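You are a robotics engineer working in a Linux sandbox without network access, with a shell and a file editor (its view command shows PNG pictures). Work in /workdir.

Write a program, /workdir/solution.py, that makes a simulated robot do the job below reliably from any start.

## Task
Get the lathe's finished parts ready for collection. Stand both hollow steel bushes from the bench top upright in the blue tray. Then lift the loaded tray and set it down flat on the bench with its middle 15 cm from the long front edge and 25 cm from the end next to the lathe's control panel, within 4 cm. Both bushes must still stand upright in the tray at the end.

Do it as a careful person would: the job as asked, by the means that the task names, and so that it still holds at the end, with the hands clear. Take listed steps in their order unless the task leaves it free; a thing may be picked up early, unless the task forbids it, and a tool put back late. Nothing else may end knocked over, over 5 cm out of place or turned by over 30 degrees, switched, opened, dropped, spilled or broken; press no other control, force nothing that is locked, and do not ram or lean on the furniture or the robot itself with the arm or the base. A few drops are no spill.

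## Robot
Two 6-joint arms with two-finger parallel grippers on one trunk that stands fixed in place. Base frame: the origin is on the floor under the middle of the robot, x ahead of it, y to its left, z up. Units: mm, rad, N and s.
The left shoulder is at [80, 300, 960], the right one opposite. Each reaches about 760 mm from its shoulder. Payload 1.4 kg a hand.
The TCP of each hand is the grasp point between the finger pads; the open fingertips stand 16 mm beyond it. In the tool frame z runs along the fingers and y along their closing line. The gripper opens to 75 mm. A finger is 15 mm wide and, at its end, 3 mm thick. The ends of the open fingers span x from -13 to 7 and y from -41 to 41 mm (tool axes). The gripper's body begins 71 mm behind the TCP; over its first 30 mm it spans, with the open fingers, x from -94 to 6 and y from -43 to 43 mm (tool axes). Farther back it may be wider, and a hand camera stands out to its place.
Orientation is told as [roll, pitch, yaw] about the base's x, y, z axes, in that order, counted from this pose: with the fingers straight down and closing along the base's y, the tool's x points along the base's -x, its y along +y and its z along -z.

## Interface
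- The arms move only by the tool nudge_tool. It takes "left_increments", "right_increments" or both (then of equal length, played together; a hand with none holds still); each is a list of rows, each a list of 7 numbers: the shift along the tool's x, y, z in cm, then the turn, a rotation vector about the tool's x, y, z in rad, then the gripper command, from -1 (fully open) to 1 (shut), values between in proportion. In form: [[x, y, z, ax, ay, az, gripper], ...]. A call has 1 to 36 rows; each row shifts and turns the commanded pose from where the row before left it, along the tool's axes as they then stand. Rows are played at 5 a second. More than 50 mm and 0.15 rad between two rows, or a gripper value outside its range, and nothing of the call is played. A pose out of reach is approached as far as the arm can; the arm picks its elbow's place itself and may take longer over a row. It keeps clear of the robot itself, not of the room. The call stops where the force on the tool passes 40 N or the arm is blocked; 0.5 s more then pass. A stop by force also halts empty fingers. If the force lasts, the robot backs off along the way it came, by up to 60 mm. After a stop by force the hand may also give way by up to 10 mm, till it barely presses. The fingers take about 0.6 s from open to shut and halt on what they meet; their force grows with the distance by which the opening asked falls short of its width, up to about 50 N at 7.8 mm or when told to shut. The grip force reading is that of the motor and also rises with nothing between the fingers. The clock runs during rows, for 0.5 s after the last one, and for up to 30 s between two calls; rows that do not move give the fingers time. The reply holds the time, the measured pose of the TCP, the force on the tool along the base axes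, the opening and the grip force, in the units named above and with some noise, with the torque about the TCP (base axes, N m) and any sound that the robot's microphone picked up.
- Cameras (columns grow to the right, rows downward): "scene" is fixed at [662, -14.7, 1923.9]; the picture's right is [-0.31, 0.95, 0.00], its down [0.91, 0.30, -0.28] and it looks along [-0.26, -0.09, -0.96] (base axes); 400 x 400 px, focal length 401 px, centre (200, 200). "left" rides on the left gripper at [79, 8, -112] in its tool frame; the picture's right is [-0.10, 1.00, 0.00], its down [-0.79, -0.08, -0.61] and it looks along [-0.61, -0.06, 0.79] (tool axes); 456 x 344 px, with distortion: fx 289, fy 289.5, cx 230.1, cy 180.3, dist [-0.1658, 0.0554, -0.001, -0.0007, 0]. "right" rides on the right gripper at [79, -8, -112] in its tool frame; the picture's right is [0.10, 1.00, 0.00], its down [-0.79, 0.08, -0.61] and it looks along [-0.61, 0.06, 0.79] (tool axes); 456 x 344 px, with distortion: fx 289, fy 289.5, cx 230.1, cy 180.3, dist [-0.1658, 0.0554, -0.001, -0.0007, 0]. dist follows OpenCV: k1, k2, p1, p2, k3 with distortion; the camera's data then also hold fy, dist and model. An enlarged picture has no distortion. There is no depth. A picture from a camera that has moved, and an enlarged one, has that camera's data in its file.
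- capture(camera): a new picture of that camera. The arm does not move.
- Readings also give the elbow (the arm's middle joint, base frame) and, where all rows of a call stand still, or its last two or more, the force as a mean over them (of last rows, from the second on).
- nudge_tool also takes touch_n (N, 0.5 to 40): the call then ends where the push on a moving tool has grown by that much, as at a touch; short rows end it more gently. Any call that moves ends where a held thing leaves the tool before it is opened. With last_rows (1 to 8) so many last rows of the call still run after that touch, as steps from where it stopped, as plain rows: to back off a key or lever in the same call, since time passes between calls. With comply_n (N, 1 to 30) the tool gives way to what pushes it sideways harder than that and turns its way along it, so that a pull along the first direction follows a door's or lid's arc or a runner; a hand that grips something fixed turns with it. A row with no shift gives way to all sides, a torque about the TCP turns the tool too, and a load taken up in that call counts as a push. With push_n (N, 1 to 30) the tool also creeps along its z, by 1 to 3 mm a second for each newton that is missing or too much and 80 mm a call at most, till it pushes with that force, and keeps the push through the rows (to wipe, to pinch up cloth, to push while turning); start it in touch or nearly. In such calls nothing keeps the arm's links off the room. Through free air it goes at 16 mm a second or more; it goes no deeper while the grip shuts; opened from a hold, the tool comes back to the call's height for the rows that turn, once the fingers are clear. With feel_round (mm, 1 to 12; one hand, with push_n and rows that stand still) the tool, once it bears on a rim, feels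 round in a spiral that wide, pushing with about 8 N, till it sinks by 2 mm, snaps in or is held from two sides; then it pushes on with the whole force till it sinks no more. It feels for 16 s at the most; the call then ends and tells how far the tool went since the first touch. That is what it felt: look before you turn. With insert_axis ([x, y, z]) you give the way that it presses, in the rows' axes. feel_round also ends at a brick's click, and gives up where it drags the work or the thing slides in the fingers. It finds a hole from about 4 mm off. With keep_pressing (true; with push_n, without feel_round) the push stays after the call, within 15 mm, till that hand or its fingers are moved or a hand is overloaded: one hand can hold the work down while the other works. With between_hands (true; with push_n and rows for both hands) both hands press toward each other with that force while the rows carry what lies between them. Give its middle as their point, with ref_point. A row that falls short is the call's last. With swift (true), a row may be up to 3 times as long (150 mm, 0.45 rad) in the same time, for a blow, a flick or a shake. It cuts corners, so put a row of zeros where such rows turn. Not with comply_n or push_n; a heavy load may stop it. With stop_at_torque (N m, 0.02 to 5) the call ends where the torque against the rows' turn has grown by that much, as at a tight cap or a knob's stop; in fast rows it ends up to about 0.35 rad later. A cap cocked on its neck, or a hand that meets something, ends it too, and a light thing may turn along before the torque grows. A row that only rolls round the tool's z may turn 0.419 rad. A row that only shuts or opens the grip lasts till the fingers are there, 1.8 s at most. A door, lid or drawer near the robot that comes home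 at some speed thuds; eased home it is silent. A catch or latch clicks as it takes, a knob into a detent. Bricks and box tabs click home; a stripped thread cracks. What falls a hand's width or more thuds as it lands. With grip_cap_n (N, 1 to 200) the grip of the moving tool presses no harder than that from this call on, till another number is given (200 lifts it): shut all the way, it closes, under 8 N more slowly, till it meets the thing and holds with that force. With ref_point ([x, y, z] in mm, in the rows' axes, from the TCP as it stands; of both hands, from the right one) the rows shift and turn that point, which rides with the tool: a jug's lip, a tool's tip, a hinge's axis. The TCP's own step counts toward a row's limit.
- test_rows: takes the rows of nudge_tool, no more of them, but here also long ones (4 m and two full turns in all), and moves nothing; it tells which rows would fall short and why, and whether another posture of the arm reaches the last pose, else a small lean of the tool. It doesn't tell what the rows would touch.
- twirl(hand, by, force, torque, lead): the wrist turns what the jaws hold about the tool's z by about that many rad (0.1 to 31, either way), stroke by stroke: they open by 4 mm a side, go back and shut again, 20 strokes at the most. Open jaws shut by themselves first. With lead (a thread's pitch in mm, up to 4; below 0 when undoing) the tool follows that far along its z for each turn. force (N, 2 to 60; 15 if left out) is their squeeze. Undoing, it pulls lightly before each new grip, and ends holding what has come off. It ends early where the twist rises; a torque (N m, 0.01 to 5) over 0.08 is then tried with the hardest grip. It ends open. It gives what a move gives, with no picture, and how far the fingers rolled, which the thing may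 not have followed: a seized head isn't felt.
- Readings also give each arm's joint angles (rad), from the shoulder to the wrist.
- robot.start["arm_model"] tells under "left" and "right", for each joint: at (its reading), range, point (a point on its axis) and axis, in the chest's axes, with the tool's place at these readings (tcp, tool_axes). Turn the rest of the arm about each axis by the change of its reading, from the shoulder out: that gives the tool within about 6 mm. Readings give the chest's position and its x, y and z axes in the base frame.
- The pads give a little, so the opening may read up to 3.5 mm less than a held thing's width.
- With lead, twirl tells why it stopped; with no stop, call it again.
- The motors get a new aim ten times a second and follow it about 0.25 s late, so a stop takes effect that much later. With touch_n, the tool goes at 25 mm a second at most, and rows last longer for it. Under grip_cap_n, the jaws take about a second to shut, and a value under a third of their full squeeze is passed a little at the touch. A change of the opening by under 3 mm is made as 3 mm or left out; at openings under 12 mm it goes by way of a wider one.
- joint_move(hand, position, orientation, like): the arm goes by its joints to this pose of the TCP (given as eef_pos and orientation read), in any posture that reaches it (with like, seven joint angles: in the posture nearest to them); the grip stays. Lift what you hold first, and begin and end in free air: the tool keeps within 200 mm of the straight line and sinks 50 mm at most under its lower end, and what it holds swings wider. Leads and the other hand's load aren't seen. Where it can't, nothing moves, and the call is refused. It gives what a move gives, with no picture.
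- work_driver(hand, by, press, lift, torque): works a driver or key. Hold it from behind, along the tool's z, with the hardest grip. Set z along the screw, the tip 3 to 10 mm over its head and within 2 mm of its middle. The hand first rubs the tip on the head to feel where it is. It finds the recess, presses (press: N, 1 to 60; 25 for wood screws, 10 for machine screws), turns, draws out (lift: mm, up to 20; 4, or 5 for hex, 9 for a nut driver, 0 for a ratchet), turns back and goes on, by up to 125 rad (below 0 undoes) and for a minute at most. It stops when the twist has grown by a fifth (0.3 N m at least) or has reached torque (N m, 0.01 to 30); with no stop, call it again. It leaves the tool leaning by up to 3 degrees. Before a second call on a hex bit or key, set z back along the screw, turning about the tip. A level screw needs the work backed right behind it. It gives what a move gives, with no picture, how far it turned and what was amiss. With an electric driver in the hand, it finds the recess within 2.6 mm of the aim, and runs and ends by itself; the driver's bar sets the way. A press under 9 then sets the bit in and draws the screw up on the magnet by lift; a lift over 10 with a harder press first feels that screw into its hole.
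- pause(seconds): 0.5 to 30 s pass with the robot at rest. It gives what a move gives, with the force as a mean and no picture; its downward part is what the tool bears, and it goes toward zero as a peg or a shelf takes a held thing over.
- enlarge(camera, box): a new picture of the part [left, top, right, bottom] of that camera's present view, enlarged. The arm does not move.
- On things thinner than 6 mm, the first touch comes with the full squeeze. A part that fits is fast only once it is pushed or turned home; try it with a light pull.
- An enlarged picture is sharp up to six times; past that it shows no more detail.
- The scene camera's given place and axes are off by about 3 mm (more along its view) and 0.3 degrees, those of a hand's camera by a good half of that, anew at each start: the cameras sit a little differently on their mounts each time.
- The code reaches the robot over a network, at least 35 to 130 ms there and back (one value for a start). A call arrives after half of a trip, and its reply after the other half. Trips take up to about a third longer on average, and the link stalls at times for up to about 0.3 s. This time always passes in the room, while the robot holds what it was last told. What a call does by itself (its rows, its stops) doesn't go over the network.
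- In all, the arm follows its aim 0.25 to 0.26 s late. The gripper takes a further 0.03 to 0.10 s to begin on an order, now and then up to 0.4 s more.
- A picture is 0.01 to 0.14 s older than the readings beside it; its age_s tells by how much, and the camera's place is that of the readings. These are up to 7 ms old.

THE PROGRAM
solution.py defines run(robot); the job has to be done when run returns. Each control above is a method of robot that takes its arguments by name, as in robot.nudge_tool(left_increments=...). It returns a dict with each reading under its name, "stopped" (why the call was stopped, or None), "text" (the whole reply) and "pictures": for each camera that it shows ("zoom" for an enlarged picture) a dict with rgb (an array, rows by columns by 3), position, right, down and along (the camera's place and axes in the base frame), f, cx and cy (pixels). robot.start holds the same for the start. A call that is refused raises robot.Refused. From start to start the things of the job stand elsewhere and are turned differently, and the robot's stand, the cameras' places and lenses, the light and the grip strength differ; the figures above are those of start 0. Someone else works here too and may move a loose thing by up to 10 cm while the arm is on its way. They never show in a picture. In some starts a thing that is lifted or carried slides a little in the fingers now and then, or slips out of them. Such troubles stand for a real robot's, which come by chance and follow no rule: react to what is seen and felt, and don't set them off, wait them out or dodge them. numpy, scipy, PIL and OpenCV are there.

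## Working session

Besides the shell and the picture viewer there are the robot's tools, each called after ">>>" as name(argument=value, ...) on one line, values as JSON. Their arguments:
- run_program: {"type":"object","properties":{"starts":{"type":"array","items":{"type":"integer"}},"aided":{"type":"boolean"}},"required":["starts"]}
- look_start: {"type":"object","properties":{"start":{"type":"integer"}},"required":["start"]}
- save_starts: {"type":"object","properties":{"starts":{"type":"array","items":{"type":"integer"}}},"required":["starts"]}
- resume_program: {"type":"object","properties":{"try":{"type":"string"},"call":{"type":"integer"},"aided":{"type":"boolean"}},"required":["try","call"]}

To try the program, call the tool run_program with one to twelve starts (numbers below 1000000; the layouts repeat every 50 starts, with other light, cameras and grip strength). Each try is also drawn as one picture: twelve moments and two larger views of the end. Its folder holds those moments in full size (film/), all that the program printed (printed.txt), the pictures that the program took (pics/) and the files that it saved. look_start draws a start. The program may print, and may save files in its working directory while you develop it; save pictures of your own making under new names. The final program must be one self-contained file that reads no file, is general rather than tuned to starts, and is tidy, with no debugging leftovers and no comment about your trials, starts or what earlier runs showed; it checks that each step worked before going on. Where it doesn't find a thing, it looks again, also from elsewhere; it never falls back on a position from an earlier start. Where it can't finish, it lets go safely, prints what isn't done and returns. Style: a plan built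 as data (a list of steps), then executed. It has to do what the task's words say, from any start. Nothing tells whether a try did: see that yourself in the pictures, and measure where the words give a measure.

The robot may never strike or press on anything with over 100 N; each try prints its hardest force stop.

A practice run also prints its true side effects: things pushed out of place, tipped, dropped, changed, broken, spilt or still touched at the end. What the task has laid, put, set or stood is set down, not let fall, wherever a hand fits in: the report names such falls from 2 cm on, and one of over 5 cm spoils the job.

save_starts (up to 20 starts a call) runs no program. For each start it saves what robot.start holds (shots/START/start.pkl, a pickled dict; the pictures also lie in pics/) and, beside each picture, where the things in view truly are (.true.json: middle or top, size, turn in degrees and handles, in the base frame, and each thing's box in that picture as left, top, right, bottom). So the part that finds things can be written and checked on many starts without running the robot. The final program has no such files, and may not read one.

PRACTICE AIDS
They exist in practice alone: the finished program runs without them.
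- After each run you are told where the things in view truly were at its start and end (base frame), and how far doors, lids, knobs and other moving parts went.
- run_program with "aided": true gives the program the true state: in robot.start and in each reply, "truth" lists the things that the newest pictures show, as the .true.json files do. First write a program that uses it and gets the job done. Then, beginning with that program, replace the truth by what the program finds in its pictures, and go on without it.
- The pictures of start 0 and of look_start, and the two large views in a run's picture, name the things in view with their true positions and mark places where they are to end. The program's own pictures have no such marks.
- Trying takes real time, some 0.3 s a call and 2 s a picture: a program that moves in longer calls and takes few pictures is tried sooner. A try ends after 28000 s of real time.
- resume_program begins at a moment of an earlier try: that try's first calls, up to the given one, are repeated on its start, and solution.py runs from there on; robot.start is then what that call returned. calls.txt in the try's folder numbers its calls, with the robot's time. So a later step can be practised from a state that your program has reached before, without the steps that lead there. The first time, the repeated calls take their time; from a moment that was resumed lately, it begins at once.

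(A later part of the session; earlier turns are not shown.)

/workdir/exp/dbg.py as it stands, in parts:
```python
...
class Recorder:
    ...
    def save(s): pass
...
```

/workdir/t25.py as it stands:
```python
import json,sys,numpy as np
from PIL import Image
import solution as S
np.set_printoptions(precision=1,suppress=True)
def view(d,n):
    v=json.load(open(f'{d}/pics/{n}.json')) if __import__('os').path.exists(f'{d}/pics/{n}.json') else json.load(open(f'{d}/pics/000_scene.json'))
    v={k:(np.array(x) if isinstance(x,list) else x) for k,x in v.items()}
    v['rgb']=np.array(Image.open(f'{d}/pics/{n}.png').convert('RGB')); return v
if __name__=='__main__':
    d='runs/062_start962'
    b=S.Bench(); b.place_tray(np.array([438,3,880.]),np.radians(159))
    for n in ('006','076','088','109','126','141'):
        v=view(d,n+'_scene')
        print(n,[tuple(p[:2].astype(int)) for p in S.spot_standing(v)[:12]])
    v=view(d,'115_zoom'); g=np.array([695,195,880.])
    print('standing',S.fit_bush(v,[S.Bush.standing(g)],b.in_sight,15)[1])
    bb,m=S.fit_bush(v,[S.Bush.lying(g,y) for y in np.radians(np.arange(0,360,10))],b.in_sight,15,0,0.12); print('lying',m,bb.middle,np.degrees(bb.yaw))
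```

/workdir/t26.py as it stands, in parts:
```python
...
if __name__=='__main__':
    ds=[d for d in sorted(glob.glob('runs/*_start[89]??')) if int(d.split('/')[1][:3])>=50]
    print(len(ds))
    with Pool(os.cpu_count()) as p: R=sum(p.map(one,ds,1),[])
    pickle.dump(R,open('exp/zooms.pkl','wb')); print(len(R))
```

>>> run_program(starts=[2020,2021,2022,2023,2024,2025,2026,2027,2028,2029])

```text
start 2020: the program ran to its end; ended at 258 s after 193 calls; force stops 0; side effects: none; picture: runs/066_start2020/film.png
truly, at the start (base frame, mm): turned bush middle [694.0, -309.0, 900.0], turned -109.0 degrees; finished parts tray top [448.0, -101.0, 882.0], turned -162.0 degrees; coolant-wet bush middle [744.0, 41.0, 900.0], turned 4.0 degrees; finished parts tray middle [448.0, -101.0, 894.0], turned -162.0 degrees; inspection bench top [690.0, -360.0, 880.0], turned -90.0 degrees; hex key set middle [737.0, -210.0, 894.0], turned -75.0 degrees; parts scale middle [730.0, -440.0, 889.0], turned -90.0 degrees
truly, at the end (base frame, mm): turned bush middle [414.0, 234.0, 904.0], turned -53.0 degrees; finished parts tray top [473.0, 195.0, 882.0], turned -178.0 degrees; coolant-wet bush middle [543.0, 235.0, 904.0], turned -45.0 degrees; finished parts tray middle [473.0, 195.0, 894.0], turned -178.0 degrees; inspection bench top [690.0, -360.0, 880.0], turned -90.0 degrees; steel blank middle [432.0, -880.0, 914.0], turned -90.0 degrees
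truly, parts that move: comparator plunger slides from 0 (shut) to 7 (open) mm: -0 at the start, -0 to -0 on the way, -0 at the end; calliper sliding jaw slides from 0 (shut) to 150 (open) mm: -0 at the start, -0 to -0 on the way, -0 at the end
Done.

start 2021: the program ran to its end; ended at 165 s after 138 calls; force stops 0; side effects: none; picture: runs/066_start2021/film.png
truly, at the start (base frame, mm): turned bush middle [508.0, -174.0, 900.0], turned -79.0 degrees; finished parts tray top [488.0, -10.0, 882.0], turned -90.0 degrees; coolant-wet bush middle [725.0, 219.0, 900.0], turned -77.0 degrees; finished parts tray middle [488.0, -10.0, 894.0], turned -90.0 degrees; inspection bench top [740.0, -310.0, 880.0], turned -90.0 degrees; hex key set middle [658.0, -160.0, 894.0], turned -75.0 degrees; marker pen middle [658.0, -30.0, 889.0], turned -20.0 degrees
truly, at the end (base frame, mm): turned bush middle [512.0, 162.0, 904.0], turned -156.0 degrees; finished parts tray top [527.0, 234.0, 882.0], turned -80.0 degrees; coolant-wet bush middle [488.0, 295.0, 904.0], turned -57.0 degrees; finished parts tray middle [527.0, 234.0, 894.0], turned -80.0 degrees; inspection bench top [740.0, -310.0, 880.0], turned -90.0 degrees
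truly, parts that move: comparator plunger slides from 0 (shut) to 7 (open) mm: -0 at the start, -0 to -0 on the way, -0 at the end; parts scale tare button slides from 0 (shut) to 2 (open) mm: -0 at the start, -0 to -0 on the way, -0 at the end
Done.

start 2022: the program ran to its end; ended at 149 s after 133 calls; force stops 0; side effects: none; picture: runs/066_start2022/film.png
truly, at the start (base frame, mm): turned bush middle [397.0, -271.0, 900.0], turned 45.0 degrees; finished parts tray top [447.0, -56.0, 882.0], turned 89.0 degrees; coolant-wet bush middle [599.0, 160.0, 900.0], turned 54.0 degrees; finished parts tray middle [447.0, -56.0, 894.0], turned 89.0 degrees; inspection bench top [690.0, -410.0, 880.0], turned -90.0 degrees
truly, at the end (base frame, mm): turned bush middle [449.0, 80.0, 904.0], turned 37.0 degrees; finished parts tray top [481.0, 145.0, 882.0], turned 89.0 degrees; coolant-wet bush middle [449.0, 214.0, 904.0], turned 79.0 degrees; finished parts tray middle [481.0, 145.0, 894.0], turned 89.0 degrees; inspection bench top [690.0, -410.0, 880.0], turned -90.0 degrees
truly, parts that move: comparator plunger slides from 0 (shut) to 7 (open) mm: -0 at the start, -0 to -0 on the way, -0 at the end
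Trouble: stopped in row 3 (right hand): the held thing left the tool; the commanded pose is now the measured one
Trouble: a pose was out of reach
Done.

start 2023: the program ran to its end; ended at 228 s after 180 calls; force stops 0; side effects: none; picture: runs/066_start2023/film.png
truly, at the start (base frame, mm): turned bush middle [535.0, -259.0, 900.0], turned -155.0 degrees; finished parts tray top [514.0, 46.0, 882.0], turned 18.0 degrees; coolant-wet bush middle [780.0, 154.0, 900.0], turned 51.0 degrees; finished parts tray middle [514.0, 46.0, 894.0], turned 18.0 degrees; inspection bench top [690.0, -260.0, 880.0], turned -90.0 degrees; parts scale tare button middle [644.0, -395.0, 899.0], slid to -0.0 (shut 0.0, open 2.0); batch card middle [650.0, -520.0, 881.0], turned -86.0 degrees; parts scale middle [730.0, -340.0, 889.0], turned -90.0 degrees
truly, at the end (base frame, mm): turned bush middle [415.0, 340.0, 904.0], turned -132.0 degrees; finished parts tray top [478.0, 301.0, 882.0], turned 3.0 degrees; coolant-wet bush middle [549.0, 338.0, 904.0], turned -18.0 degrees; finished parts tray middle [478.0, 301.0, 894.0], turned 3.0 degrees; inspection bench top [690.0, -260.0, 880.0], turned -90.0 degrees; steel blank middle [432.0, -860.0, 914.0], turned -90.0 degrees; blank tray middle [470.0, -860.0, 894.0], turned -90.0 degrees
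truly, parts that move: parts scale tare button slides from 0 (shut) to 2 (open) mm: -0 at the start, -0 to -0 on the way, -0 at the end; comparator plunger slides from 0 (shut) to 7 (open) mm: -0 at the start, -0 to -0 on the way, -0 at the end; calliper sliding jaw slides from 0 (shut) to 150 (open) mm: -0 at the start, -0 to -0 on the way, -0 at the end
Trouble: the bush is no longer where it was
Trouble: a pose was out of reach
Done.

start 2024: the program ran to its end; ended at 327 s after 267 calls; force stops 0; side effects: none; picture: runs/066_start2024/film.png
truly, at the start (base frame, mm): turned bush middle [446.0, -365.0, 900.0], turned 170.0 degrees; finished parts tray top [490.0, -104.0, 882.0], turned -90.0 degrees; coolant-wet bush middle [730.0, 49.0, 900.0], turned 98.0 degrees; finished parts tray middle [490.0, -104.0, 894.0], turned -90.0 degrees; inspection bench top [690.0, -360.0, 880.0], turned -90.0 degrees; parts scale tare button middle [644.0, -495.0, 899.0], slid to -0.0 (shut 0.0, open 2.0); batch card middle [650.0, -620.0, 881.0], turned -86.0 degrees; parts scale middle [730.0, -440.0, 889.0], turned -90.0 degrees
truly, at the end (base frame, mm): turned bush middle [448.0, 131.0, 904.0], turned -146.0 degrees; finished parts tray top [475.0, 193.0, 882.0], turned -88.0 degrees; coolant-wet bush middle [454.0, 261.0, 904.0], turned 112.0 degrees; finished parts tray middle [475.0, 193.0, 894.0], turned -88.0 degrees; inspection bench top [690.0, -360.0, 880.0], turned -90.0 degrees; steel blank middle [432.0, -880.0, 914.0], turned -90.0 degrees
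truly, parts that move: parts scale tare button slides from 0 (shut) to 2 (open) mm: -0 at the start, -0 to -0 on the way, -0 at the end; comparator plunger slides from 0 (shut) to 7 (open) mm: -0 at the start, -0 to -0 on the way, -0 at the end; calliper sliding jaw slides from 0 (shut) to 150 (open) mm: -0 at the start, -0 to -0 on the way, -0 at the end
Trouble: the tray is no longer where it was
Trouble: stopped in row 4 (left hand): the held thing left the tool; the commanded pose is now the measured one
Trouble: stopped in row 5 (left hand): the held thing left the tool; the commanded pose is now the measured one
Done.

start 2025: the program ran to its end; ended at 133 s after 130 calls; force stops 0; side effects: none; picture: runs/066_start2025/film.png
truly, at the start (base frame, mm): turned bush middle [547.0, -249.0, 900.0], turned -80.0 degrees; finished parts tray top [446.0, -10.0, 882.0], turned -90.0 degrees; coolant-wet bush middle [684.0, 152.0, 900.0], turned -176.0 degrees; finished parts tray middle [446.0, -10.0, 894.0], turned -90.0 degrees; inspection bench top [740.0, -310.0, 880.0], turned -90.0 degrees; hex key set middle [616.0, -160.0, 894.0], turned -75.0 degrees; parts scale tare button middle [694.0, -445.0, 899.0], slid to -0.0 (shut 0.0, open 2.0); marker pen middle [616.0, -30.0, 889.0], turned -20.0 degrees
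truly, at the end (base frame, mm): turned bush middle [504.0, 185.0, 904.0], turned -84.0 degrees; finished parts tray top [522.0, 256.0, 882.0], turned -80.0 degrees; coolant-wet bush middle [477.0, 312.0, 904.0], turned -137.0 degrees; finished parts tray middle [522.0, 256.0, 894.0], turned -80.0 degrees; inspection bench top [740.0, -310.0, 880.0], turned -90.0 degrees
truly, parts that move: parts scale tare button slides from 0 (shut) to 2 (open) mm: -0 at the start, -0 to -0 on the way, -0 at the end; comparator plunger slides from 0 (shut) to 7 (open) mm: -0 at the start, -0 to -0 on the way, -0 at the end
Done.

start 2026: the program ran to its end; ended at 231 s after 189 calls; force stops 0; side effects: none; picture: runs/066_start2026/film.png
truly, at the start (base frame, mm): turned bush middle [595.0, -297.0, 900.0], turned 5.0 degrees; finished parts tray top [490.0, -7.0, 882.0], turned -90.0 degrees; coolant-wet bush middle [768.0, 126.0, 900.0], turned -122.0 degrees; finished parts tray middle [490.0, -7.0, 894.0], turned -90.0 degrees; inspection bench top [690.0, -360.0, 880.0], turned -90.0 degrees; hex key set middle [660.0, -157.0, 894.0], turned -75.0 degrees; parts scale tare button middle [644.0, -495.0, 899.0], slid to -0.0 (shut 0.0, open 2.0); parts scale middle [730.0, -440.0, 889.0], turned -90.0 degrees
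truly, at the end (base frame, mm): turned bush middle [447.0, 122.0, 904.0], turned 47.0 degrees; finished parts tray top [477.0, 190.0, 882.0], turned -89.0 degrees; coolant-wet bush middle [446.0, 256.0, 904.0], turned -100.0 degrees; finished parts tray middle [477.0, 190.0, 894.0], turned -89.0 degrees; inspection bench top [690.0, -360.0, 880.0], turned -90.0 degrees; steel blank middle [432.0, -880.0, 914.0], turned -90.0 degrees
truly, parts that move: parts scale tare button slides from 0 (shut) to 2 (open) mm: -0 at the start, -0 to -0 on the way, -0 at the end; comparator plunger slides from 0 (shut) to 7 (open) mm: -0 at the start, -0 to -0 on the way, -0 at the end; calliper sliding jaw slides from 0 (shut) to 150 (open) mm: -0 at the start, -0 to -0 on the way, -0 at the end
Trouble: the bush is no longer where it was
Done.

start 2027: the program ran to its end; ended at 138 s after 127 calls; force stops 0; side effects: none; picture: runs/066_start2027/film.png
truly, at the start (base frame, mm): turned bush middle [512.0, -329.0, 900.0], turned -6.0 degrees; finished parts tray top [415.0, -89.0, 882.0], turned 105.0 degrees; coolant-wet bush middle [644.0, 169.0, 900.0], turned 47.0 degrees; finished parts tray middle [415.0, -89.0, 894.0], turned 105.0 degrees; inspection bench top [690.0, -360.0, 880.0], turned -90.0 degrees; hex key set middle [611.0, -210.0, 894.0], turned -75.0 degrees; marker pen middle [611.0, -80.0, 889.0], turned -20.0 degrees; parts scale tare button middle [644.0, -495.0, 899.0], slid to -0.0 (shut 0.0, open 2.0); parts scale middle [730.0, -440.0, 889.0], turned -90.0 degrees
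truly, at the end (base frame, mm): turned bush middle [451.0, 132.0, 904.0], turned -3.0 degrees; finished parts tray top [479.0, 200.0, 882.0], turned 92.0 degrees; coolant-wet bush middle [443.0, 264.0, 904.0], turned 58.0 degrees; finished parts tray middle [479.0, 200.0, 894.0], turned 92.0 degrees; inspection bench top [690.0, -360.0, 880.0], turned -90.0 degrees; steel blank middle [432.0, -880.0, 914.0], turned -90.0 degrees
truly, parts that move: parts scale tare button slides from 0 (shut) to 2 (open) mm: -0 at the start, -0 to -0 on the way, -0 at the end; comparator plunger slides from 0 (shut) to 7 (open) mm: -0 at the start, -0 to -0 on the way, -0 at the end
Done.

start 2028: the program ran to its end; ended at 162 s after 153 calls; force stops 0; side effects: none; picture: runs/066_start2028/film.png
truly, at the start (base frame, mm): turned bush middle [491.0, -368.0, 900.0], turned 152.0 degrees; finished parts tray top [422.0, -62.0, 882.0], turned 63.0 degrees; coolant-wet bush middle [581.0, 132.0, 900.0], turned -48.0 degrees; finished parts tray middle [422.0, -62.0, 894.0], turned 63.0 degrees; inspection bench top [640.0, -360.0, 880.0], turned -90.0 degrees; parts scale tare button middle [594.0, -495.0, 899.0], slid to -0.0 (shut 0.0, open 2.0); batch card middle [600.0, -620.0, 881.0], turned -86.0 degrees; parts scale middle [680.0, -440.0, 889.0], turned -90.0 degrees
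truly, at the end (base frame, mm): turned bush middle [392.0, 133.0, 904.0], turned -166.0 degrees; finished parts tray top [427.0, 199.0, 882.0], turned 87.0 degrees; coolant-wet bush middle [396.0, 271.0, 904.0], turned -2.0 degrees; finished parts tray middle [427.0, 199.0, 894.0], turned 87.0 degrees; inspection bench top [640.0, -360.0, 880.0], turned -90.0 degrees; steel blank middle [382.0, -880.0, 914.0], turned -90.0 degrees; parts scale tare button middle [594.0, -495.0, 899.0], slid to -0.0 (shut 0.0, open 2.0); steel blank middle [458.0, -880.0, 914.0], turned -90.0 degrees
truly, parts that move: parts scale tare button slides from 0 (shut) to 2 (open) mm: -0 at the start, -0 to -0 on the way, -0 at the end; comparator plunger slides from 0 (shut) to 7 (open) mm: -0 at the start, -0 to -0 on the way, -0 at the end
Trouble: the bush is no longer where it was
Trouble: stopped in row 4 (right hand): the held thing left the tool; the commanded pose is now the measured one
Done.

start 2029: the program ran to its end; ended at 266 s after 206 calls; force stops 0; side effects: none; picture: runs/066_start2029/film.png
truly, at the start (base frame, mm): turned bush middle [651.0, -273.0, 900.0], turned 151.0 degrees; finished parts tray top [566.0, -90.0, 882.0], turned 92.0 degrees; coolant-wet bush middle [761.0, 174.0, 900.0], turned 83.0 degrees; finished parts tray middle [566.0, -90.0, 894.0], turned 92.0 degrees; inspection bench top [690.0, -360.0, 880.0], turned -90.0 degrees; parts scale tare button middle [644.0, -495.0, 899.0], slid to -0.0 (shut 0.0, open 2.0); hex key set middle [737.0, -210.0, 894.0], turned -75.0 degrees; parts scale middle [730.0, -440.0, 889.0], turned -90.0 degrees
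truly, at the end (base frame, mm): turned bush middle [449.0, 268.0, 904.0], turned 156.0 degrees; finished parts tray top [474.0, 200.0, 882.0], turned 87.0 degrees; coolant-wet bush middle [442.0, 118.0, 904.0], turned 38.0 degrees; finished parts tray middle [474.0, 200.0, 894.0], turned 87.0 degrees; inspection bench top [690.0, -360.0, 880.0], turned -90.0 degrees; steel blank middle [432.0, -880.0, 914.0], turned -90.0 degrees
truly, parts that move: parts scale tare button slides from 0 (shut) to 2 (open) mm: -0 at the start, -0 to -0 on the way, -0 at the end; comparator plunger slides from 0 (shut) to 7 (open) mm: -0 at the start, -0 to -0 on the way, -0 at the end
Trouble: the bush is no longer where it was
Done.
```

>>> run_program(starts=[2030,2031,2032,2033,2034,2035,2036,2037,2038,2039])

```text
start 2030: the program ran to its end; ended at 245 s after 201 calls; force stops 0; side effects: none; picture: runs/067_start2030/film.png
truly, at the start (base frame, mm): turned bush middle [380.0, -223.0, 900.0], turned 0.0 degrees; finished parts tray top [490.0, -64.0, 882.0], turned -90.0 degrees; coolant-wet bush middle [739.0, 79.0, 900.0], turned 159.0 degrees; finished parts tray middle [490.0, -64.0, 894.0], turned -90.0 degrees; inspection bench top [690.0, -410.0, 880.0], turned -90.0 degrees; hex key set middle [660.0, -214.0, 894.0], turned -75.0 degrees; marker pen middle [660.0, -84.0, 889.0], turned -20.0 degrees
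truly, at the end (base frame, mm): turned bush middle [446.0, 85.0, 904.0], turned -32.0 degrees; finished parts tray top [480.0, 151.0, 882.0], turned -90.0 degrees; coolant-wet bush middle [449.0, 209.0, 904.0], turned -173.0 degrees; finished parts tray middle [480.0, 151.0, 894.0], turned -90.0 degrees; inspection bench top [690.0, -410.0, 880.0], turned -90.0 degrees
truly, parts that move: comparator plunger slides from 0 (shut) to 7 (open) mm: -0 at the start, -0 to -0 on the way, -0 at the end; calliper sliding jaw slides from 0 (shut) to 150 (open) mm: -0 at the start, -0 to -0 on the way, -0 at the end
Trouble: stopped in row 5 (left hand): the held thing left the tool; the commanded pose is now the measured one
Done.

start 2031: the program ran to its end; ended at 304 s after 224 calls; force stops 0; side effects: none; picture: runs/067_start2031/film.png
truly, at the start (base frame, mm): turned bush middle [411.0, -210.0, 900.0], turned 123.0 degrees; finished parts tray top [504.0, -10.0, 882.0], turned -90.0 degrees; coolant-wet bush middle [812.0, 129.0, 900.0], turned 95.0 degrees; finished parts tray middle [504.0, -10.0, 894.0], turned -90.0 degrees; inspection bench top [740.0, -310.0, 880.0], turned -90.0 degrees; hex key set middle [674.0, -160.0, 894.0], turned -75.0 degrees; parts scale tare button middle [694.0, -445.0, 899.0], slid to -0.0 (shut 0.0, open 2.0)
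truly, at the end (base frame, mm): turned bush middle [500.0, 187.0, 904.0], turned 103.0 degrees; finished parts tray top [531.0, 256.0, 882.0], turned -84.0 degrees; coolant-wet bush middle [495.0, 316.0, 904.0], turned 107.0 degrees; finished parts tray middle [531.0, 256.0, 894.0], turned -84.0 degrees; inspection bench top [740.0, -310.0, 880.0], turned -90.0 degrees; steel blank middle [482.0, -830.0, 914.0], turned -90.0 degrees
truly, parts that move: parts scale tare button slides from 0 (shut) to 2 (open) mm: -0 at the start, -0 to -0 on the way, -0 at the end; comparator plunger slides from 0 (shut) to 7 (open) mm: -0 at the start, -0 to -0 on the way, -0 at the end; calliper sliding jaw slides from 0 (shut) to 150 (open) mm: -0 at the start, -0 to -0 on the way, -0 at the end
Trouble: the bush did not follow the finger
Trouble: the bush is no longer where it was
Done.

start 2032: the program ran to its end; ended at 246 s after 203 calls; force stops 0; side effects: none; picture: runs/067_start2032/film.png
truly, at the start (base frame, mm): turned bush middle [476.0, -254.0, 900.0], turned -32.0 degrees; finished parts tray top [501.0, 28.0, 882.0], turned -103.0 degrees; coolant-wet bush middle [782.0, 182.0, 900.0], turned 64.0 degrees; finished parts tray middle [501.0, 28.0, 894.0], turned -103.0 degrees; inspection bench top [740.0, -310.0, 880.0], turned -90.0 degrees; parts scale tare button middle [694.0, -445.0, 899.0], slid to -0.0 (shut 0.0, open 2.0); hex key set middle [710.0, -128.0, 894.0], turned -75.0 degrees
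truly, at the end (base frame, mm): turned bush middle [505.0, 174.0, 904.0], turned -44.0 degrees; finished parts tray top [527.0, 243.0, 882.0], turned -84.0 degrees; coolant-wet bush middle [491.0, 307.0, 904.0], turned 75.0 degrees; finished parts tray middle [527.0, 243.0, 894.0], turned -84.0 degrees; inspection bench top [740.0, -310.0, 880.0], turned -90.0 degrees; steel blank middle [482.0, -830.0, 914.0], turned -90.0 degrees
truly, parts that move: parts scale tare button slides from 0 (shut) to 2 (open) mm: -0 at the start, -0 to -0 on the way, -0 at the end; comparator plunger slides from 0 (shut) to 7 (open) mm: -0 at the start, -0 to -0 on the way, -0 at the end; calliper sliding jaw slides from 0 (shut) to 150 (open) mm: -0 at the start, -0 to -0 on the way, -0 at the end
Done.

start 2033: the program ran to its end; ended at 166 s after 151 calls; force stops 0; side effects: none; picture: runs/067_start2033/film.png
truly, at the start (base frame, mm): turned bush middle [473.0, -315.0, 900.0], turned -110.0 degrees; finished parts tray top [469.0, -101.0, 882.0], turned -98.0 degrees; coolant-wet bush middle [715.0, 109.0, 900.0], turned -78.0 degrees; finished parts tray middle [469.0, -101.0, 894.0], turned -98.0 degrees; inspection bench top [690.0, -410.0, 880.0], turned -90.0 degrees; hex key set middle [699.0, -260.0, 894.0], turned -75.0 degrees; marker pen middle [699.0, -130.0, 889.0], turned -20.0 degrees
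truly, at the end (base frame, mm): turned bush middle [446.0, 85.0, 904.0], turned -113.0 degrees; finished parts tray top [479.0, 151.0, 882.0], turned -88.0 degrees; coolant-wet bush middle [437.0, 214.0, 904.0], turned -33.0 degrees; finished parts tray middle [479.0, 151.0, 894.0], turned -88.0 degrees; inspection bench top [690.0, -410.0, 880.0], turned -90.0 degrees
truly, parts that move: comparator plunger slides from 0 (shut) to 7 (open) mm: -0 at the start, -0 to -0 on the way, -0 at the end; parts scale tare button slides from 0 (shut) to 2 (open) mm: -0 at the start, -0 to -0 on the way, -0 at the end
Trouble: the bush is no longer where it was
Trouble: stopped in row 4 (left hand): the held thing left the tool; the commanded pose is now the measured one
Done.

start 2034: the program ran to its end; ended at 232 s after 198 calls; force stops 0; side effects: none; picture: runs/067_start2034/film.png
truly, at the start (base frame, mm): turned bush middle [631.0, -232.0, 900.0], turned 178.0 degrees; finished parts tray top [489.0, -27.0, 882.0], turned -112.0 degrees; coolant-wet bush middle [695.0, 257.0, 900.0], turned 68.0 degrees; finished parts tray middle [489.0, -27.0, 894.0], turned -112.0 degrees; inspection bench top [740.0, -310.0, 880.0], turned -90.0 degrees; hex key set middle [710.0, -189.0, 894.0], turned -75.0 degrees
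truly, at the end (base frame, mm): turned bush middle [498.0, 312.0, 904.0], turned -164.0 degrees; finished parts tray top [528.0, 243.0, 882.0], turned -88.0 degrees; coolant-wet bush middle [496.0, 174.0, 904.0], turned 69.0 degrees; finished parts tray middle [528.0, 243.0, 894.0], turned -88.0 degrees; inspection bench top [740.0, -310.0, 880.0], turned -90.0 degrees
truly, parts that move: comparator plunger slides from 0 (shut) to 7 (open) mm: -0 at the start, -0 to -0 on the way, -0 at the end
Trouble: the bush is no longer where it was
Trouble: stopped in row 4 (left hand): the held thing left the tool; the commanded pose is now the measured one
Done.

start 2035: the program ran to its end; ended at 164 s after 150 calls; force stops 0; side effects: none; picture: runs/067_start2035/film.png
truly, at the start (base frame, mm): turned bush middle [567.0, -311.0, 900.0], turned 136.0 degrees; finished parts tray top [487.0, -115.0, 882.0], turned 133.0 degrees; coolant-wet bush middle [674.0, 73.0, 900.0], turned -95.0 degrees; finished parts tray middle [487.0, -115.0, 894.0], turned 133.0 degrees
truly, at the end (base frame, mm): turned bush middle [491.0, 76.0, 904.0], turned 136.0 degrees; finished parts tray top [532.0, 149.0, 882.0], turned 90.0 degrees; coolant-wet bush middle [499.0, 211.0, 904.0], turned 147.0 degrees; finished parts tray middle [532.0, 149.0, 894.0], turned 90.0 degrees; inspection bench top [740.0, -410.0, 880.0], turned -90.0 degrees
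truly, parts that move: comparator plunger slides from 0 (shut) to 7 (open) mm: -0 at the start, -0 to -0 on the way, -0 at the end
Trouble: stopped in row 2 (left hand): the held thing left the tool; the commanded pose is now the measured one
Done.

start 2036: the program ran to its end; ended at 159 s after 155 calls; force stops 0; side effects: none; picture: runs/067_start2036/film.png
truly, at the start (base frame, mm): turned bush middle [463.0, -189.0, 900.0], turned -127.0 degrees; finished parts tray top [446.0, -2.0, 882.0], turned 92.0 degrees; coolant-wet bush middle [596.0, 184.0, 900.0], turned -62.0 degrees; finished parts tray middle [446.0, -2.0, 894.0], turned 92.0 degrees; inspection bench top [740.0, -310.0, 880.0], turned -90.0 degrees; hex key set middle [651.0, -160.0, 894.0], turned -75.0 degrees; marker pen middle [651.0, -30.0, 889.0], turned -20.0 degrees
truly, at the end (base frame, mm): turned bush middle [510.0, 177.0, 904.0], turned -150.0 degrees; finished parts tray top [529.0, 245.0, 882.0], turned 96.0 degrees; coolant-wet bush middle [487.0, 310.0, 904.0], turned -31.0 degrees; finished parts tray middle [529.0, 245.0, 894.0], turned 96.0 degrees; inspection bench top [740.0, -310.0, 880.0], turned -90.0 degrees; steel blank middle [482.0, -830.0, 914.0], turned -90.0 degrees
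truly, parts that move: comparator plunger slides from 0 (shut) to 7 (open) mm: -0 at the start, -0 to -0 on the way, -0 at the end
Trouble: the bush is no longer where it was
Trouble: stopped in row 2 (right hand): the held thing left the tool; the commanded pose is now the measured one
Done.

start 2037: the program ran to its end; ended at 156 s after 142 calls; force stops 0; side effects: none; picture: runs/067_start2037/film.png
truly, at the start (base frame, mm): turned bush middle [553.0, -301.0, 900.0], turned 97.0 degrees; finished parts tray top [502.0, -87.0, 882.0], turned 73.0 degrees; coolant-wet bush middle [675.0, 116.0, 900.0], turned -174.0 degrees; finished parts tray middle [502.0, -87.0, 894.0], turned 73.0 degrees; inspection bench top [690.0, -360.0, 880.0], turned -90.0 degrees; parts scale tare button middle [644.0, -495.0, 899.0], slid to -0.0 (shut 0.0, open 2.0); hex key set middle [711.0, -210.0, 894.0], turned -75.0 degrees; parts scale middle [730.0, -440.0, 889.0], turned -90.0 degrees
truly, at the end (base frame, mm): turned bush middle [445.0, 125.0, 904.0], turned 100.0 degrees; finished parts tray top [478.0, 196.0, 882.0], turned 93.0 degrees; coolant-wet bush middle [441.0, 261.0, 904.0], turned -143.0 degrees; finished parts tray middle [478.0, 196.0, 894.0], turned 93.0 degrees; inspection bench top [690.0, -360.0, 880.0], turned -90.0 degrees; steel blank middle [432.0, -880.0, 914.0], turned -90.0 degrees
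truly, parts that move: parts scale tare button slides from 0 (shut) to 2 (open) mm: -0 at the start, -0 to -0 on the way, -0 at the end; comparator plunger slides from 0 (shut) to 7 (open) mm: -0 at the start, -0 to -0 on the way, -0 at the end; calliper sliding jaw slides from 0 (shut) to 150 (open) mm: -0 at the start, -0 to -0 on the way, -0 at the end
Trouble: the bush is no longer where it was
Done.

start 2038: the program ran to its end; ended at 157 s after 147 calls; force stops 0; side effects: none; picture: runs/067_start2038/film.png
truly, at the start (base frame, mm): turned bush middle [543.0, -202.0, 900.0], turned 81.0 degrees; finished parts tray top [458.0, 106.0, 882.0], turned -76.0 degrees; coolant-wet bush middle [740.0, 284.0, 900.0], turned -142.0 degrees; finished parts tray middle [458.0, 106.0, 894.0], turned -76.0 degrees; inspection bench top [690.0, -160.0, 880.0], turned -90.0 degrees; parts scale tare button middle [644.0, -295.0, 899.0], slid to -0.0 (shut 0.0, open 2.0); batch card middle [650.0, -420.0, 881.0], turned -86.0 degrees; marker pen middle [660.0, 93.0, 889.0], turned -20.0 degrees; parts scale middle [730.0, -240.0, 889.0], turned -90.0 degrees; hex key set middle [660.0, -37.0, 894.0], turned -75.0 degrees
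truly, at the end (base frame, mm): turned bush middle [476.0, 323.0, 904.0], turned 82.0 degrees; finished parts tray top [478.0, 390.0, 882.0], turned -66.0 degrees; coolant-wet bush middle [426.0, 436.0, 904.0], turned -107.0 degrees; finished parts tray middle [478.0, 390.0, 894.0], turned -66.0 degrees; inspection bench top [690.0, -160.0, 880.0], turned -90.0 degrees; steel blank middle [432.0, -680.0, 914.0], turned -90.0 degrees; steel blank middle [508.0, -680.0, 914.0], turned -90.0 degrees; blank tray middle [470.0, -760.0, 894.0], turned -90.0 degrees; steel blank middle [432.0, -840.0, 914.0], turned -90.0 degrees
truly, parts that move: parts scale tare button slides from 0 (shut) to 2 (open) mm: -0 at the start, -0 to -0 on the way, -0 at the end; comparator plunger slides from 0 (shut) to 7 (open) mm: -0 at the start, -0 to -0 on the way, -0 at the end; calliper sliding jaw slides from 0 (shut) to 150 (open) mm: -0 at the start, -0 to -0 on the way, -0 at the end
Done.

start 2039: the program ran to its end; ended at 403 s after 285 calls; force stops 0; side effects: none; picture: runs/067_start2039/film.png
truly, at the start (base frame, mm): turned bush middle [834.0, -219.0, 900.0], turned 57.0 degrees; finished parts tray top [614.0, -107.0, 882.0], turned -45.0 degrees; coolant-wet bush middle [701.0, 225.0, 900.0], turned 40.0 degrees; finished parts tray middle [614.0, -107.0, 894.0], turned -45.0 degrees; inspection bench top [1025.0, -120.0, 880.0], turned -45.0 degrees
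truly, at the end (base frame, mm): turned bush middle [558.0, 99.0, 904.0], turned 119.0 degrees; finished parts tray top [479.0, 122.0, 882.0], turned 10.0 degrees; coolant-wet bush middle [428.0, 75.0, 904.0], turned 29.0 degrees; finished parts tray middle [479.0, 122.0, 894.0], turned 10.0 degrees; inspection bench top [1025.0, -120.0, 880.0], turned -45.0 degrees
truly, parts that move: comparator plunger slides from 0 (shut) to 7 (open) mm: -0 at the start, -0 to -0 on the way, -0 at the end; parts scale tare button slides from 0 (shut) to 2 (open) mm: -0 at the start, -0 to -0 on the way, -0 at the end; calliper sliding jaw slides from 0 (shut) to 150 (open) mm: -0 at the start, -0 to -0 on the way, -0 at the end
Trouble: the bush is no longer where it was
Done.
```

>>> run_program(starts=[2040,2041,2042,2043,2044,2045,2046,2047,2048,2049])

```text
start 2040: the program ran to its end; ended at 151 s after 136 calls; force stops 0; side effects: none; picture: runs/068_start2040/film.png
truly, at the start (base frame, mm): turned bush middle [509.0, -226.0, 900.0], turned -145.0 degrees; finished parts tray top [458.0, -10.0, 882.0], turned -90.0 degrees; coolant-wet bush middle [699.0, 201.0, 900.0], turned -39.0 degrees; finished parts tray middle [458.0, -10.0, 894.0], turned -90.0 degrees; inspection bench top [690.0, -310.0, 880.0], turned -90.0 degrees; hex key set middle [628.0, -160.0, 894.0], turned -75.0 degrees; parts scale tare button middle [644.0, -445.0, 899.0], slid to -0.0 (shut 0.0, open 2.0); marker pen middle [628.0, -30.0, 889.0], turned -20.0 degrees; parts scale middle [730.0, -390.0, 889.0], turned -90.0 degrees; batch card middle [650.0, -570.0, 881.0], turned -86.0 degrees
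truly, at the end (base frame, mm): turned bush middle [455.0, 175.0, 904.0], turned -160.0 degrees; finished parts tray top [479.0, 244.0, 882.0], turned -86.0 degrees; coolant-wet bush middle [437.0, 302.0, 904.0], turned -23.0 degrees; finished parts tray middle [479.0, 244.0, 894.0], turned -86.0 degrees; inspection bench top [690.0, -310.0, 880.0], turned -90.0 degrees; steel blank middle [432.0, -830.0, 914.0], turned -90.0 degrees
truly, parts that move: parts scale tare button slides from 0 (shut) to 2 (open) mm: -0 at the start, -0 to -0 on the way, -0 at the end; comparator plunger slides from 0 (shut) to 7 (open) mm: -0 at the start, -0 to -0 on the way, -0 at the end; calliper sliding jaw slides from 0 (shut) to 150 (open) mm: -0 at the start, -0 to -0 on the way, -0 at the end
Trouble: the bush is no longer where it was
Done.

start 2041: the program ran to its end; ended at 229 s after 179 calls; force stops 0; side effects: none; picture: runs/068_start2041/film.png
truly, at the start (base frame, mm): turned bush middle [435.0, -349.0, 900.0], turned -17.0 degrees; finished parts tray top [465.0, -174.0, 882.0], turned -85.0 degrees; coolant-wet bush middle [745.0, 42.0, 900.0], turned -77.0 degrees; finished parts tray middle [465.0, -174.0, 894.0], turned -85.0 degrees; batch card middle [650.0, -720.0, 881.0], turned -86.0 degrees; parts scale middle [730.0, -540.0, 889.0], turned -90.0 degrees
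truly, at the end (base frame, mm): turned bush middle [451.0, 34.0, 904.0], turned 42.0 degrees; finished parts tray top [479.0, 104.0, 882.0], turned -90.0 degrees; coolant-wet bush middle [441.0, 169.0, 904.0], turned -65.0 degrees; finished parts tray middle [479.0, 104.0, 894.0], turned -90.0 degrees
truly, parts that move: parts scale tare button slides from 0 (shut) to 2 (open) mm: -0 at the start, -0 to -0 on the way, -0 at the end; comparator plunger slides from 0 (shut) to 7 (open) mm: -0 at the start, -0 to -0 on the way, -0 at the end
Done.

start 2042: the program ran to its end; ended at 131 s after 124 calls; force stops 0; side effects: none; picture: runs/068_start2042/film.png
truly, at the start (base frame, mm): turned bush middle [591.0, -246.0, 900.0], turned 90.0 degrees; finished parts tray top [562.0, -42.0, 882.0], turned -85.0 degrees; coolant-wet bush middle [657.0, 201.0, 900.0], turned -169.0 degrees; finished parts tray middle [562.0, -42.0, 894.0], turned -85.0 degrees; inspection bench top [740.0, -360.0, 880.0], turned -90.0 degrees
truly, at the end (base frame, mm): turned bush middle [497.0, 121.0, 904.0], turned 68.0 degrees; finished parts tray top [531.0, 188.0, 882.0], turned -91.0 degrees; coolant-wet bush middle [492.0, 250.0, 904.0], turned -148.0 degrees; finished parts tray middle [531.0, 188.0, 894.0], turned -91.0 degrees; inspection bench top [740.0, -360.0, 880.0], turned -90.0 degrees
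truly, parts that move: comparator plunger slides from 0 (shut) to 7 (open) mm: -0 at the start, -0 to -0 on the way, -0 at the end
Done.

start 2043: the program ran to its end; ended at 368 s after 267 calls; force stops 0; side effects: none; picture: runs/068_start2043/film.png
truly, at the start (base frame, mm): turned bush middle [558.0, -225.0, 900.0], turned 107.0 degrees; finished parts tray top [584.0, -10.0, 882.0], turned -90.0 degrees; coolant-wet bush middle [824.0, 163.0, 900.0], turned -162.0 degrees; finished parts tray middle [584.0, -10.0, 894.0], turned -90.0 degrees; inspection bench top [840.0, -310.0, 880.0], turned -90.0 degrees; hex key set middle [754.0, -160.0, 894.0], turned -75.0 degrees
truly, at the end (base frame, mm): turned bush middle [619.0, 187.0, 904.0], turned 115.0 degrees; finished parts tray top [626.0, 258.0, 882.0], turned -70.0 degrees; coolant-wet bush middle [578.0, 311.0, 904.0], turned -120.0 degrees; finished parts tray middle [626.0, 258.0, 894.0], turned -70.0 degrees; inspection bench top [840.0, -310.0, 880.0], turned -90.0 degrees
truly, parts that move: comparator plunger slides from 0 (shut) to 7 (open) mm: -0 at the start, -0 to -0 on the way, -0 at the end; calliper sliding jaw slides from 0 (shut) to 150 (open) mm: -0 at the start, -0 to -0 on the way, -0 at the end; parts scale tare button slides from 0 (shut) to 2 (open) mm: -0 at the start, -0 to -0 on the way, -0 at the end
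Trouble: the bush did not follow the finger
Done.

start 2044: the program ran to its end; ended at 131 s after 130 calls; force stops 0; side effects: none; picture: runs/068_start2044/film.png
truly, at the start (base frame, mm): turned bush middle [482.0, -344.0, 900.0], turned 138.0 degrees; finished parts tray top [433.0, -60.0, 882.0], turned -90.0 degrees; coolant-wet bush middle [676.0, 151.0, 900.0], turned 2.0 degrees; finished parts tray middle [433.0, -60.0, 894.0], turned -90.0 degrees; inspection bench top [690.0, -360.0, 880.0], turned -90.0 degrees; batch card middle [650.0, -620.0, 881.0], turned -86.0 degrees; hex key set middle [603.0, -210.0, 894.0], turned -75.0 degrees; steel blank middle [432.0, -880.0, 914.0], turned -90.0 degrees
truly, at the end (base frame, mm): turned bush middle [451.0, 124.0, 904.0], turned 135.0 degrees; finished parts tray top [483.0, 191.0, 882.0], turned -90.0 degrees; coolant-wet bush middle [449.0, 259.0, 904.0], turned 22.0 degrees; finished parts tray middle [483.0, 191.0, 894.0], turned -90.0 degrees; inspection bench top [690.0, -360.0, 880.0], turned -90.0 degrees; steel blank middle [432.0, -880.0, 914.0], turned -90.0 degrees
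truly, parts that move: comparator plunger slides from 0 (shut) to 7 (open) mm: -0 at the start, -0 to -0 on the way, -0 at the end; parts scale tare button slides from 0 (shut) to 2 (open) mm: -0 at the start, -0 to -0 on the way, -0 at the end; calliper sliding jaw slides from 0 (shut) to 150 (open) mm: -0 at the start, -0 to -0 on the way, -0 at the end
Done.

start 2045: the program ran to its end; ended at 150 s after 144 calls; force stops 0; side effects: none; picture: runs/068_start2045/film.png
truly, at the start (base frame, mm): turned bush middle [506.0, -314.0, 900.0], turned -169.0 degrees; finished parts tray top [453.0, -110.0, 882.0], turned -90.0 degrees; coolant-wet bush middle [667.0, 152.0, 900.0], turned -126.0 degrees; finished parts tray middle [453.0, -110.0, 894.0], turned -90.0 degrees; inspection bench top [740.0, -410.0, 880.0], turned -90.0 degrees; hex key set middle [623.0, -260.0, 894.0], turned -75.0 degrees; marker pen middle [623.0, -130.0, 889.0], turned -20.0 degrees
truly, at the end (base frame, mm): turned bush middle [500.0, 87.0, 904.0], turned 130.0 degrees; finished parts tray top [529.0, 152.0, 882.0], turned -91.0 degrees; coolant-wet bush middle [497.0, 224.0, 904.0], turned -104.0 degrees; finished parts tray middle [529.0, 152.0, 894.0], turned -91.0 degrees; inspection bench top [740.0, -410.0, 880.0], turned -90.0 degrees
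truly, parts that move: parts scale tare button slides from 0 (shut) to 2 (open) mm: -0 at the start, -0 to -0 on the way, -0 at the end; comparator plunger slides from 0 (shut) to 7 (open) mm: -0 at the start, -0 to -0 on the way, -0 at the end
Trouble: the bush is no longer where it was
Done.

start 2046: the program ran to its end; ended at 123 s after 119 calls; force stops 0; side effects: none; picture: runs/068_start2046/film.png
truly, at the start (base frame, mm): turned bush middle [400.0, -228.0, 900.0], turned -20.0 degrees; finished parts tray top [423.0, 40.0, 882.0], turned -90.0 degrees; coolant-wet bush middle [655.0, 192.0, 900.0], turned -70.0 degrees; finished parts tray middle [423.0, 40.0, 894.0], turned -90.0 degrees; inspection bench top [690.0, -260.0, 880.0], turned -90.0 degrees; hex key set middle [593.0, -110.0, 894.0], turned -75.0 degrees; marker pen middle [593.0, 20.0, 889.0], turned -20.0 degrees; batch card middle [650.0, -520.0, 881.0], turned -86.0 degrees; parts scale middle [730.0, -340.0, 889.0], turned -90.0 degrees
truly, at the end (base frame, mm): turned bush middle [453.0, 227.0, 904.0], turned -29.0 degrees; finished parts tray top [473.0, 298.0, 882.0], turned -80.0 degrees; coolant-wet bush middle [433.0, 362.0, 904.0], turned -37.0 degrees; finished parts tray middle [473.0, 298.0, 894.0], turned -80.0 degrees; inspection bench top [690.0, -260.0, 880.0], turned -90.0 degrees; steel blank middle [432.0, -860.0, 914.0], turned -90.0 degrees; blank tray middle [470.0, -860.0, 894.0], turned -90.0 degrees
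truly, parts that move: parts scale tare button slides from 0 (shut) to 2 (open) mm: -0 at the start, -0 to -0 on the way, -0 at the end; comparator plunger slides from 0 (shut) to 7 (open) mm: -0 at the start, -0 to -0 on the way, -0 at the end; calliper sliding jaw slides from 0 (shut) to 150 (open) mm: -0 at the start, -0 to -0 on the way, -0 at the end
Done.

start 2047: the program ran to its end; ended at 131 s after 123 calls; force stops 0; side effects: none; picture: runs/068_start2047/film.png
truly, at the start (base frame, mm): turned bush middle [459.0, -351.0, 900.0], turned -114.0 degrees; finished parts tray top [397.0, -160.0, 882.0], turned -90.0 degrees; coolant-wet bush middle [595.0, -19.0, 900.0], turned -159.0 degrees; finished parts tray middle [397.0, -160.0, 894.0], turned -90.0 degrees; inspection bench top [690.0, -460.0, 880.0], turned -90.0 degrees; hex key set middle [567.0, -310.0, 894.0], turned -75.0 degrees; marker pen middle [567.0, -180.0, 889.0], turned -20.0 degrees; parts scale tare button middle [644.0, -595.0, 899.0], slid to -0.0 (shut 0.0, open 2.0)
truly, at the end (base frame, mm): turned bush middle [448.0, 39.0, 904.0], turned -111.0 degrees; finished parts tray top [480.0, 110.0, 882.0], turned -90.0 degrees; coolant-wet bush middle [452.0, 184.0, 904.0], turned -159.0 degrees; finished parts tray middle [480.0, 110.0, 894.0], turned -90.0 degrees; inspection bench top [690.0, -460.0, 880.0], turned -90.0 degrees
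truly, parts that move: parts scale tare button slides from 0 (shut) to 2 (open) mm: -0 at the start, -0 to -0 on the way, -0 at the end; comparator plunger slides from 0 (shut) to 7 (open) mm: -0 at the start, -0 to -0 on the way, -0 at the end
Done.

start 2048: the program ran to its end; ended at 132 s after 121 calls; force stops 0; side effects: none; picture: runs/068_start2048/film.png
truly, at the start (base frame, mm): turned bush middle [480.0, -368.0, 900.0], turned 63.0 degrees; finished parts tray top [442.0, -60.0, 882.0], turned -90.0 degrees; coolant-wet bush middle [597.0, 39.0, 900.0], turned -111.0 degrees; finished parts tray middle [442.0, -60.0, 894.0], turned -90.0 degrees; inspection bench top [740.0, -360.0, 880.0], turned -90.0 degrees; batch card middle [700.0, -620.0, 881.0], turned -86.0 degrees; steel blank middle [558.0, -880.0, 914.0], turned -90.0 degrees
truly, at the end (base frame, mm): turned bush middle [494.0, 137.0, 904.0], turned 69.0 degrees; finished parts tray top [525.0, 204.0, 882.0], turned -90.0 degrees; coolant-wet bush middle [496.0, 272.0, 904.0], turned -73.0 degrees; finished parts tray middle [525.0, 204.0, 894.0], turned -90.0 degrees; inspection bench top [740.0, -360.0, 880.0], turned -90.0 degrees
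truly, parts that move: parts scale tare button slides from 0 (shut) to 2 (open) mm: -0 at the start, -0 to -0 on the way, -0 at the end; comparator plunger slides from 0 (shut) to 7 (open) mm: -0 at the start, -0 to -0 on the way, -0 at the end
Done.

start 2049: the program ran to its end; ended at 114 s after 110 calls; force stops 0; side effects: none; picture: runs/068_start2049/film.png
truly, at the start (base frame, mm): turned bush middle [390.0, -271.0, 900.0], turned 2.0 degrees; finished parts tray top [402.0, -34.0, 882.0], turned 88.0 degrees; coolant-wet bush middle [564.0, 89.0, 900.0], turned -75.0 degrees; finished parts tray middle [402.0, -34.0, 894.0], turned 88.0 degrees; inspection bench top [690.0, -310.0, 880.0], turned -90.0 degrees; parts scale tare button middle [644.0, -445.0, 899.0], slid to -0.0 (shut 0.0, open 2.0); batch card middle [650.0, -570.0, 881.0], turned -86.0 degrees; steel blank middle [432.0, -830.0, 914.0], turned -90.0 degrees; marker pen middle [596.0, -30.0, 889.0], turned -20.0 degrees; hex key set middle [596.0, -160.0, 894.0], turned -75.0 degrees; steel blank middle [508.0, -830.0, 914.0], turned -90.0 degrees
truly, at the end (base frame, mm): turned bush middle [448.0, 172.0, 904.0], turned -6.0 degrees; finished parts tray top [478.0, 243.0, 882.0], turned 93.0 degrees; coolant-wet bush middle [440.0, 309.0, 904.0], turned -38.0 degrees; finished parts tray middle [478.0, 243.0, 894.0], turned 93.0 degrees; inspection bench top [690.0, -310.0, 880.0], turned -90.0 degrees; steel blank middle [432.0, -830.0, 914.0], turned -90.0 degrees
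truly, parts that move: parts scale tare button slides from 0 (shut) to 2 (open) mm: -0 at the start, -0 to -0 on the way, -0 at the end; comparator plunger slides from 0 (shut) to 7 (open) mm: -0 at the start, -0 to -0 on the way, -0 at the end
Done.
```

```bash
cd /workdir && cmp solution.py final_v3.py && cmp solution.py runs/068_start2049/solution.py && echo "file unchanged" && grep -c -E 'DBG|pickle|open\(|truth' solution.py; 
for k in "left the tool" "do not hold\|missed the tray" "did not follow" "pose was out of reach" "Not done"; do echo "$k: $(cat runs/06[3-8]_*/printed.txt | grep -c "$k") in $(grep -l "$k" runs/06[3-8]_*/printed.txt | sed 's/.*start//;s/\/.*//' | tr '\n' ' ')"; done; ls -d runs/06[3-8]_* | wc -l
sed -e 's/runs\/\*_start\[89\]??/runs\/06[3-8]_*/' -e 's/zooms.pkl/zooms3.pkl/' t26.py > t28.py && timeout 560 python3 t28.py && python3 - <<'E'
import pickle,numpy as np
from PIL import Image,ImageDraw
R=pickle.load(open('exp/zooms3.pkl','rb'))
c=[r for r in R if np.isfinite(r[4]) and r[4]>0.36 and r[4]>r[3]]
print(len(c))
M=Image.new('RGB',(8*150,150*max(1,(len(c)+7)//8)))
for i,r in enumerate(c):
    im=Image.open(f'{r[0]}/pics/{r[1]}.png').convert('RGB').resize((148,148)); ImageDraw.Draw(im).text((2,2),r[0].split('start')[1]+' '+r[1][:3],fill=(255,255,0)); M.paste(im,(150*(i%8),150*(i//8)))
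M.save('mly.png')
E
```

```text
file unchanged
0
left the tool: 19 in 839 962 2014 2018 2022 2024 2028 2030 2033 2034 2035 2036 
do not hold\|missed the tray: 3 in 2006 2008 2018 
did not follow: 2 in 2031 2043 
pose was out of reach: 3 in 2008 2022 2023 
Not done: 1 in 2013 
53
53
925
3
```

View /workdir/mly.png

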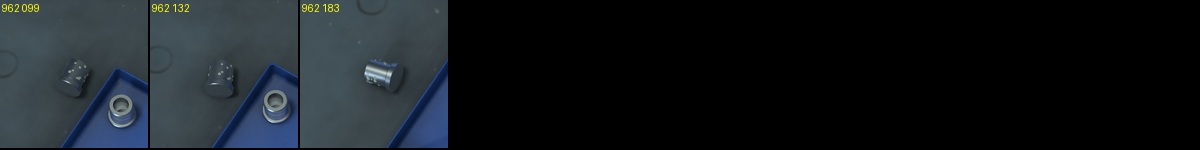

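View /workdir/runs/068_start2041/film.png

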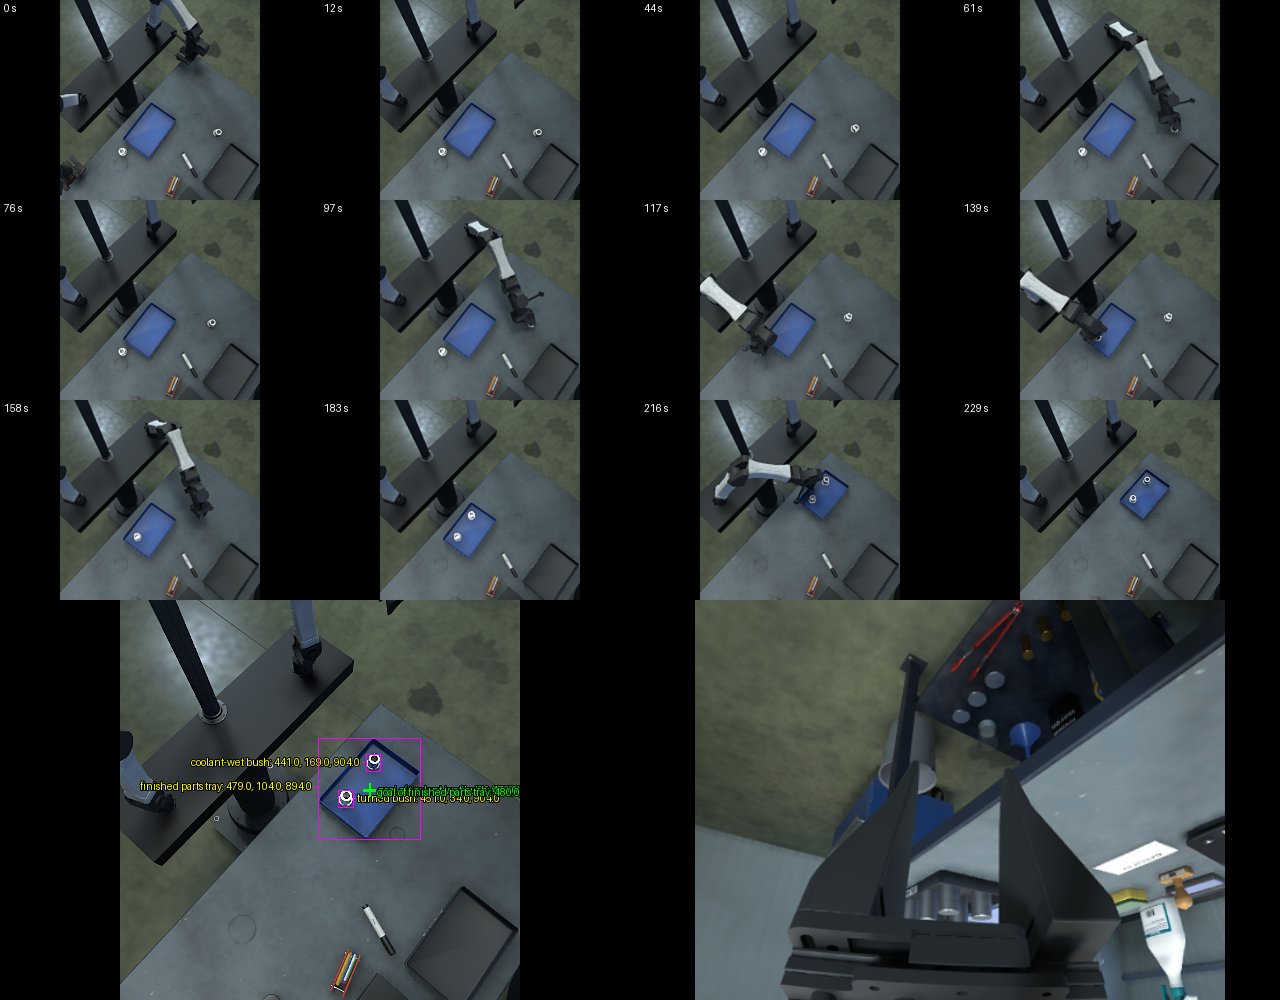

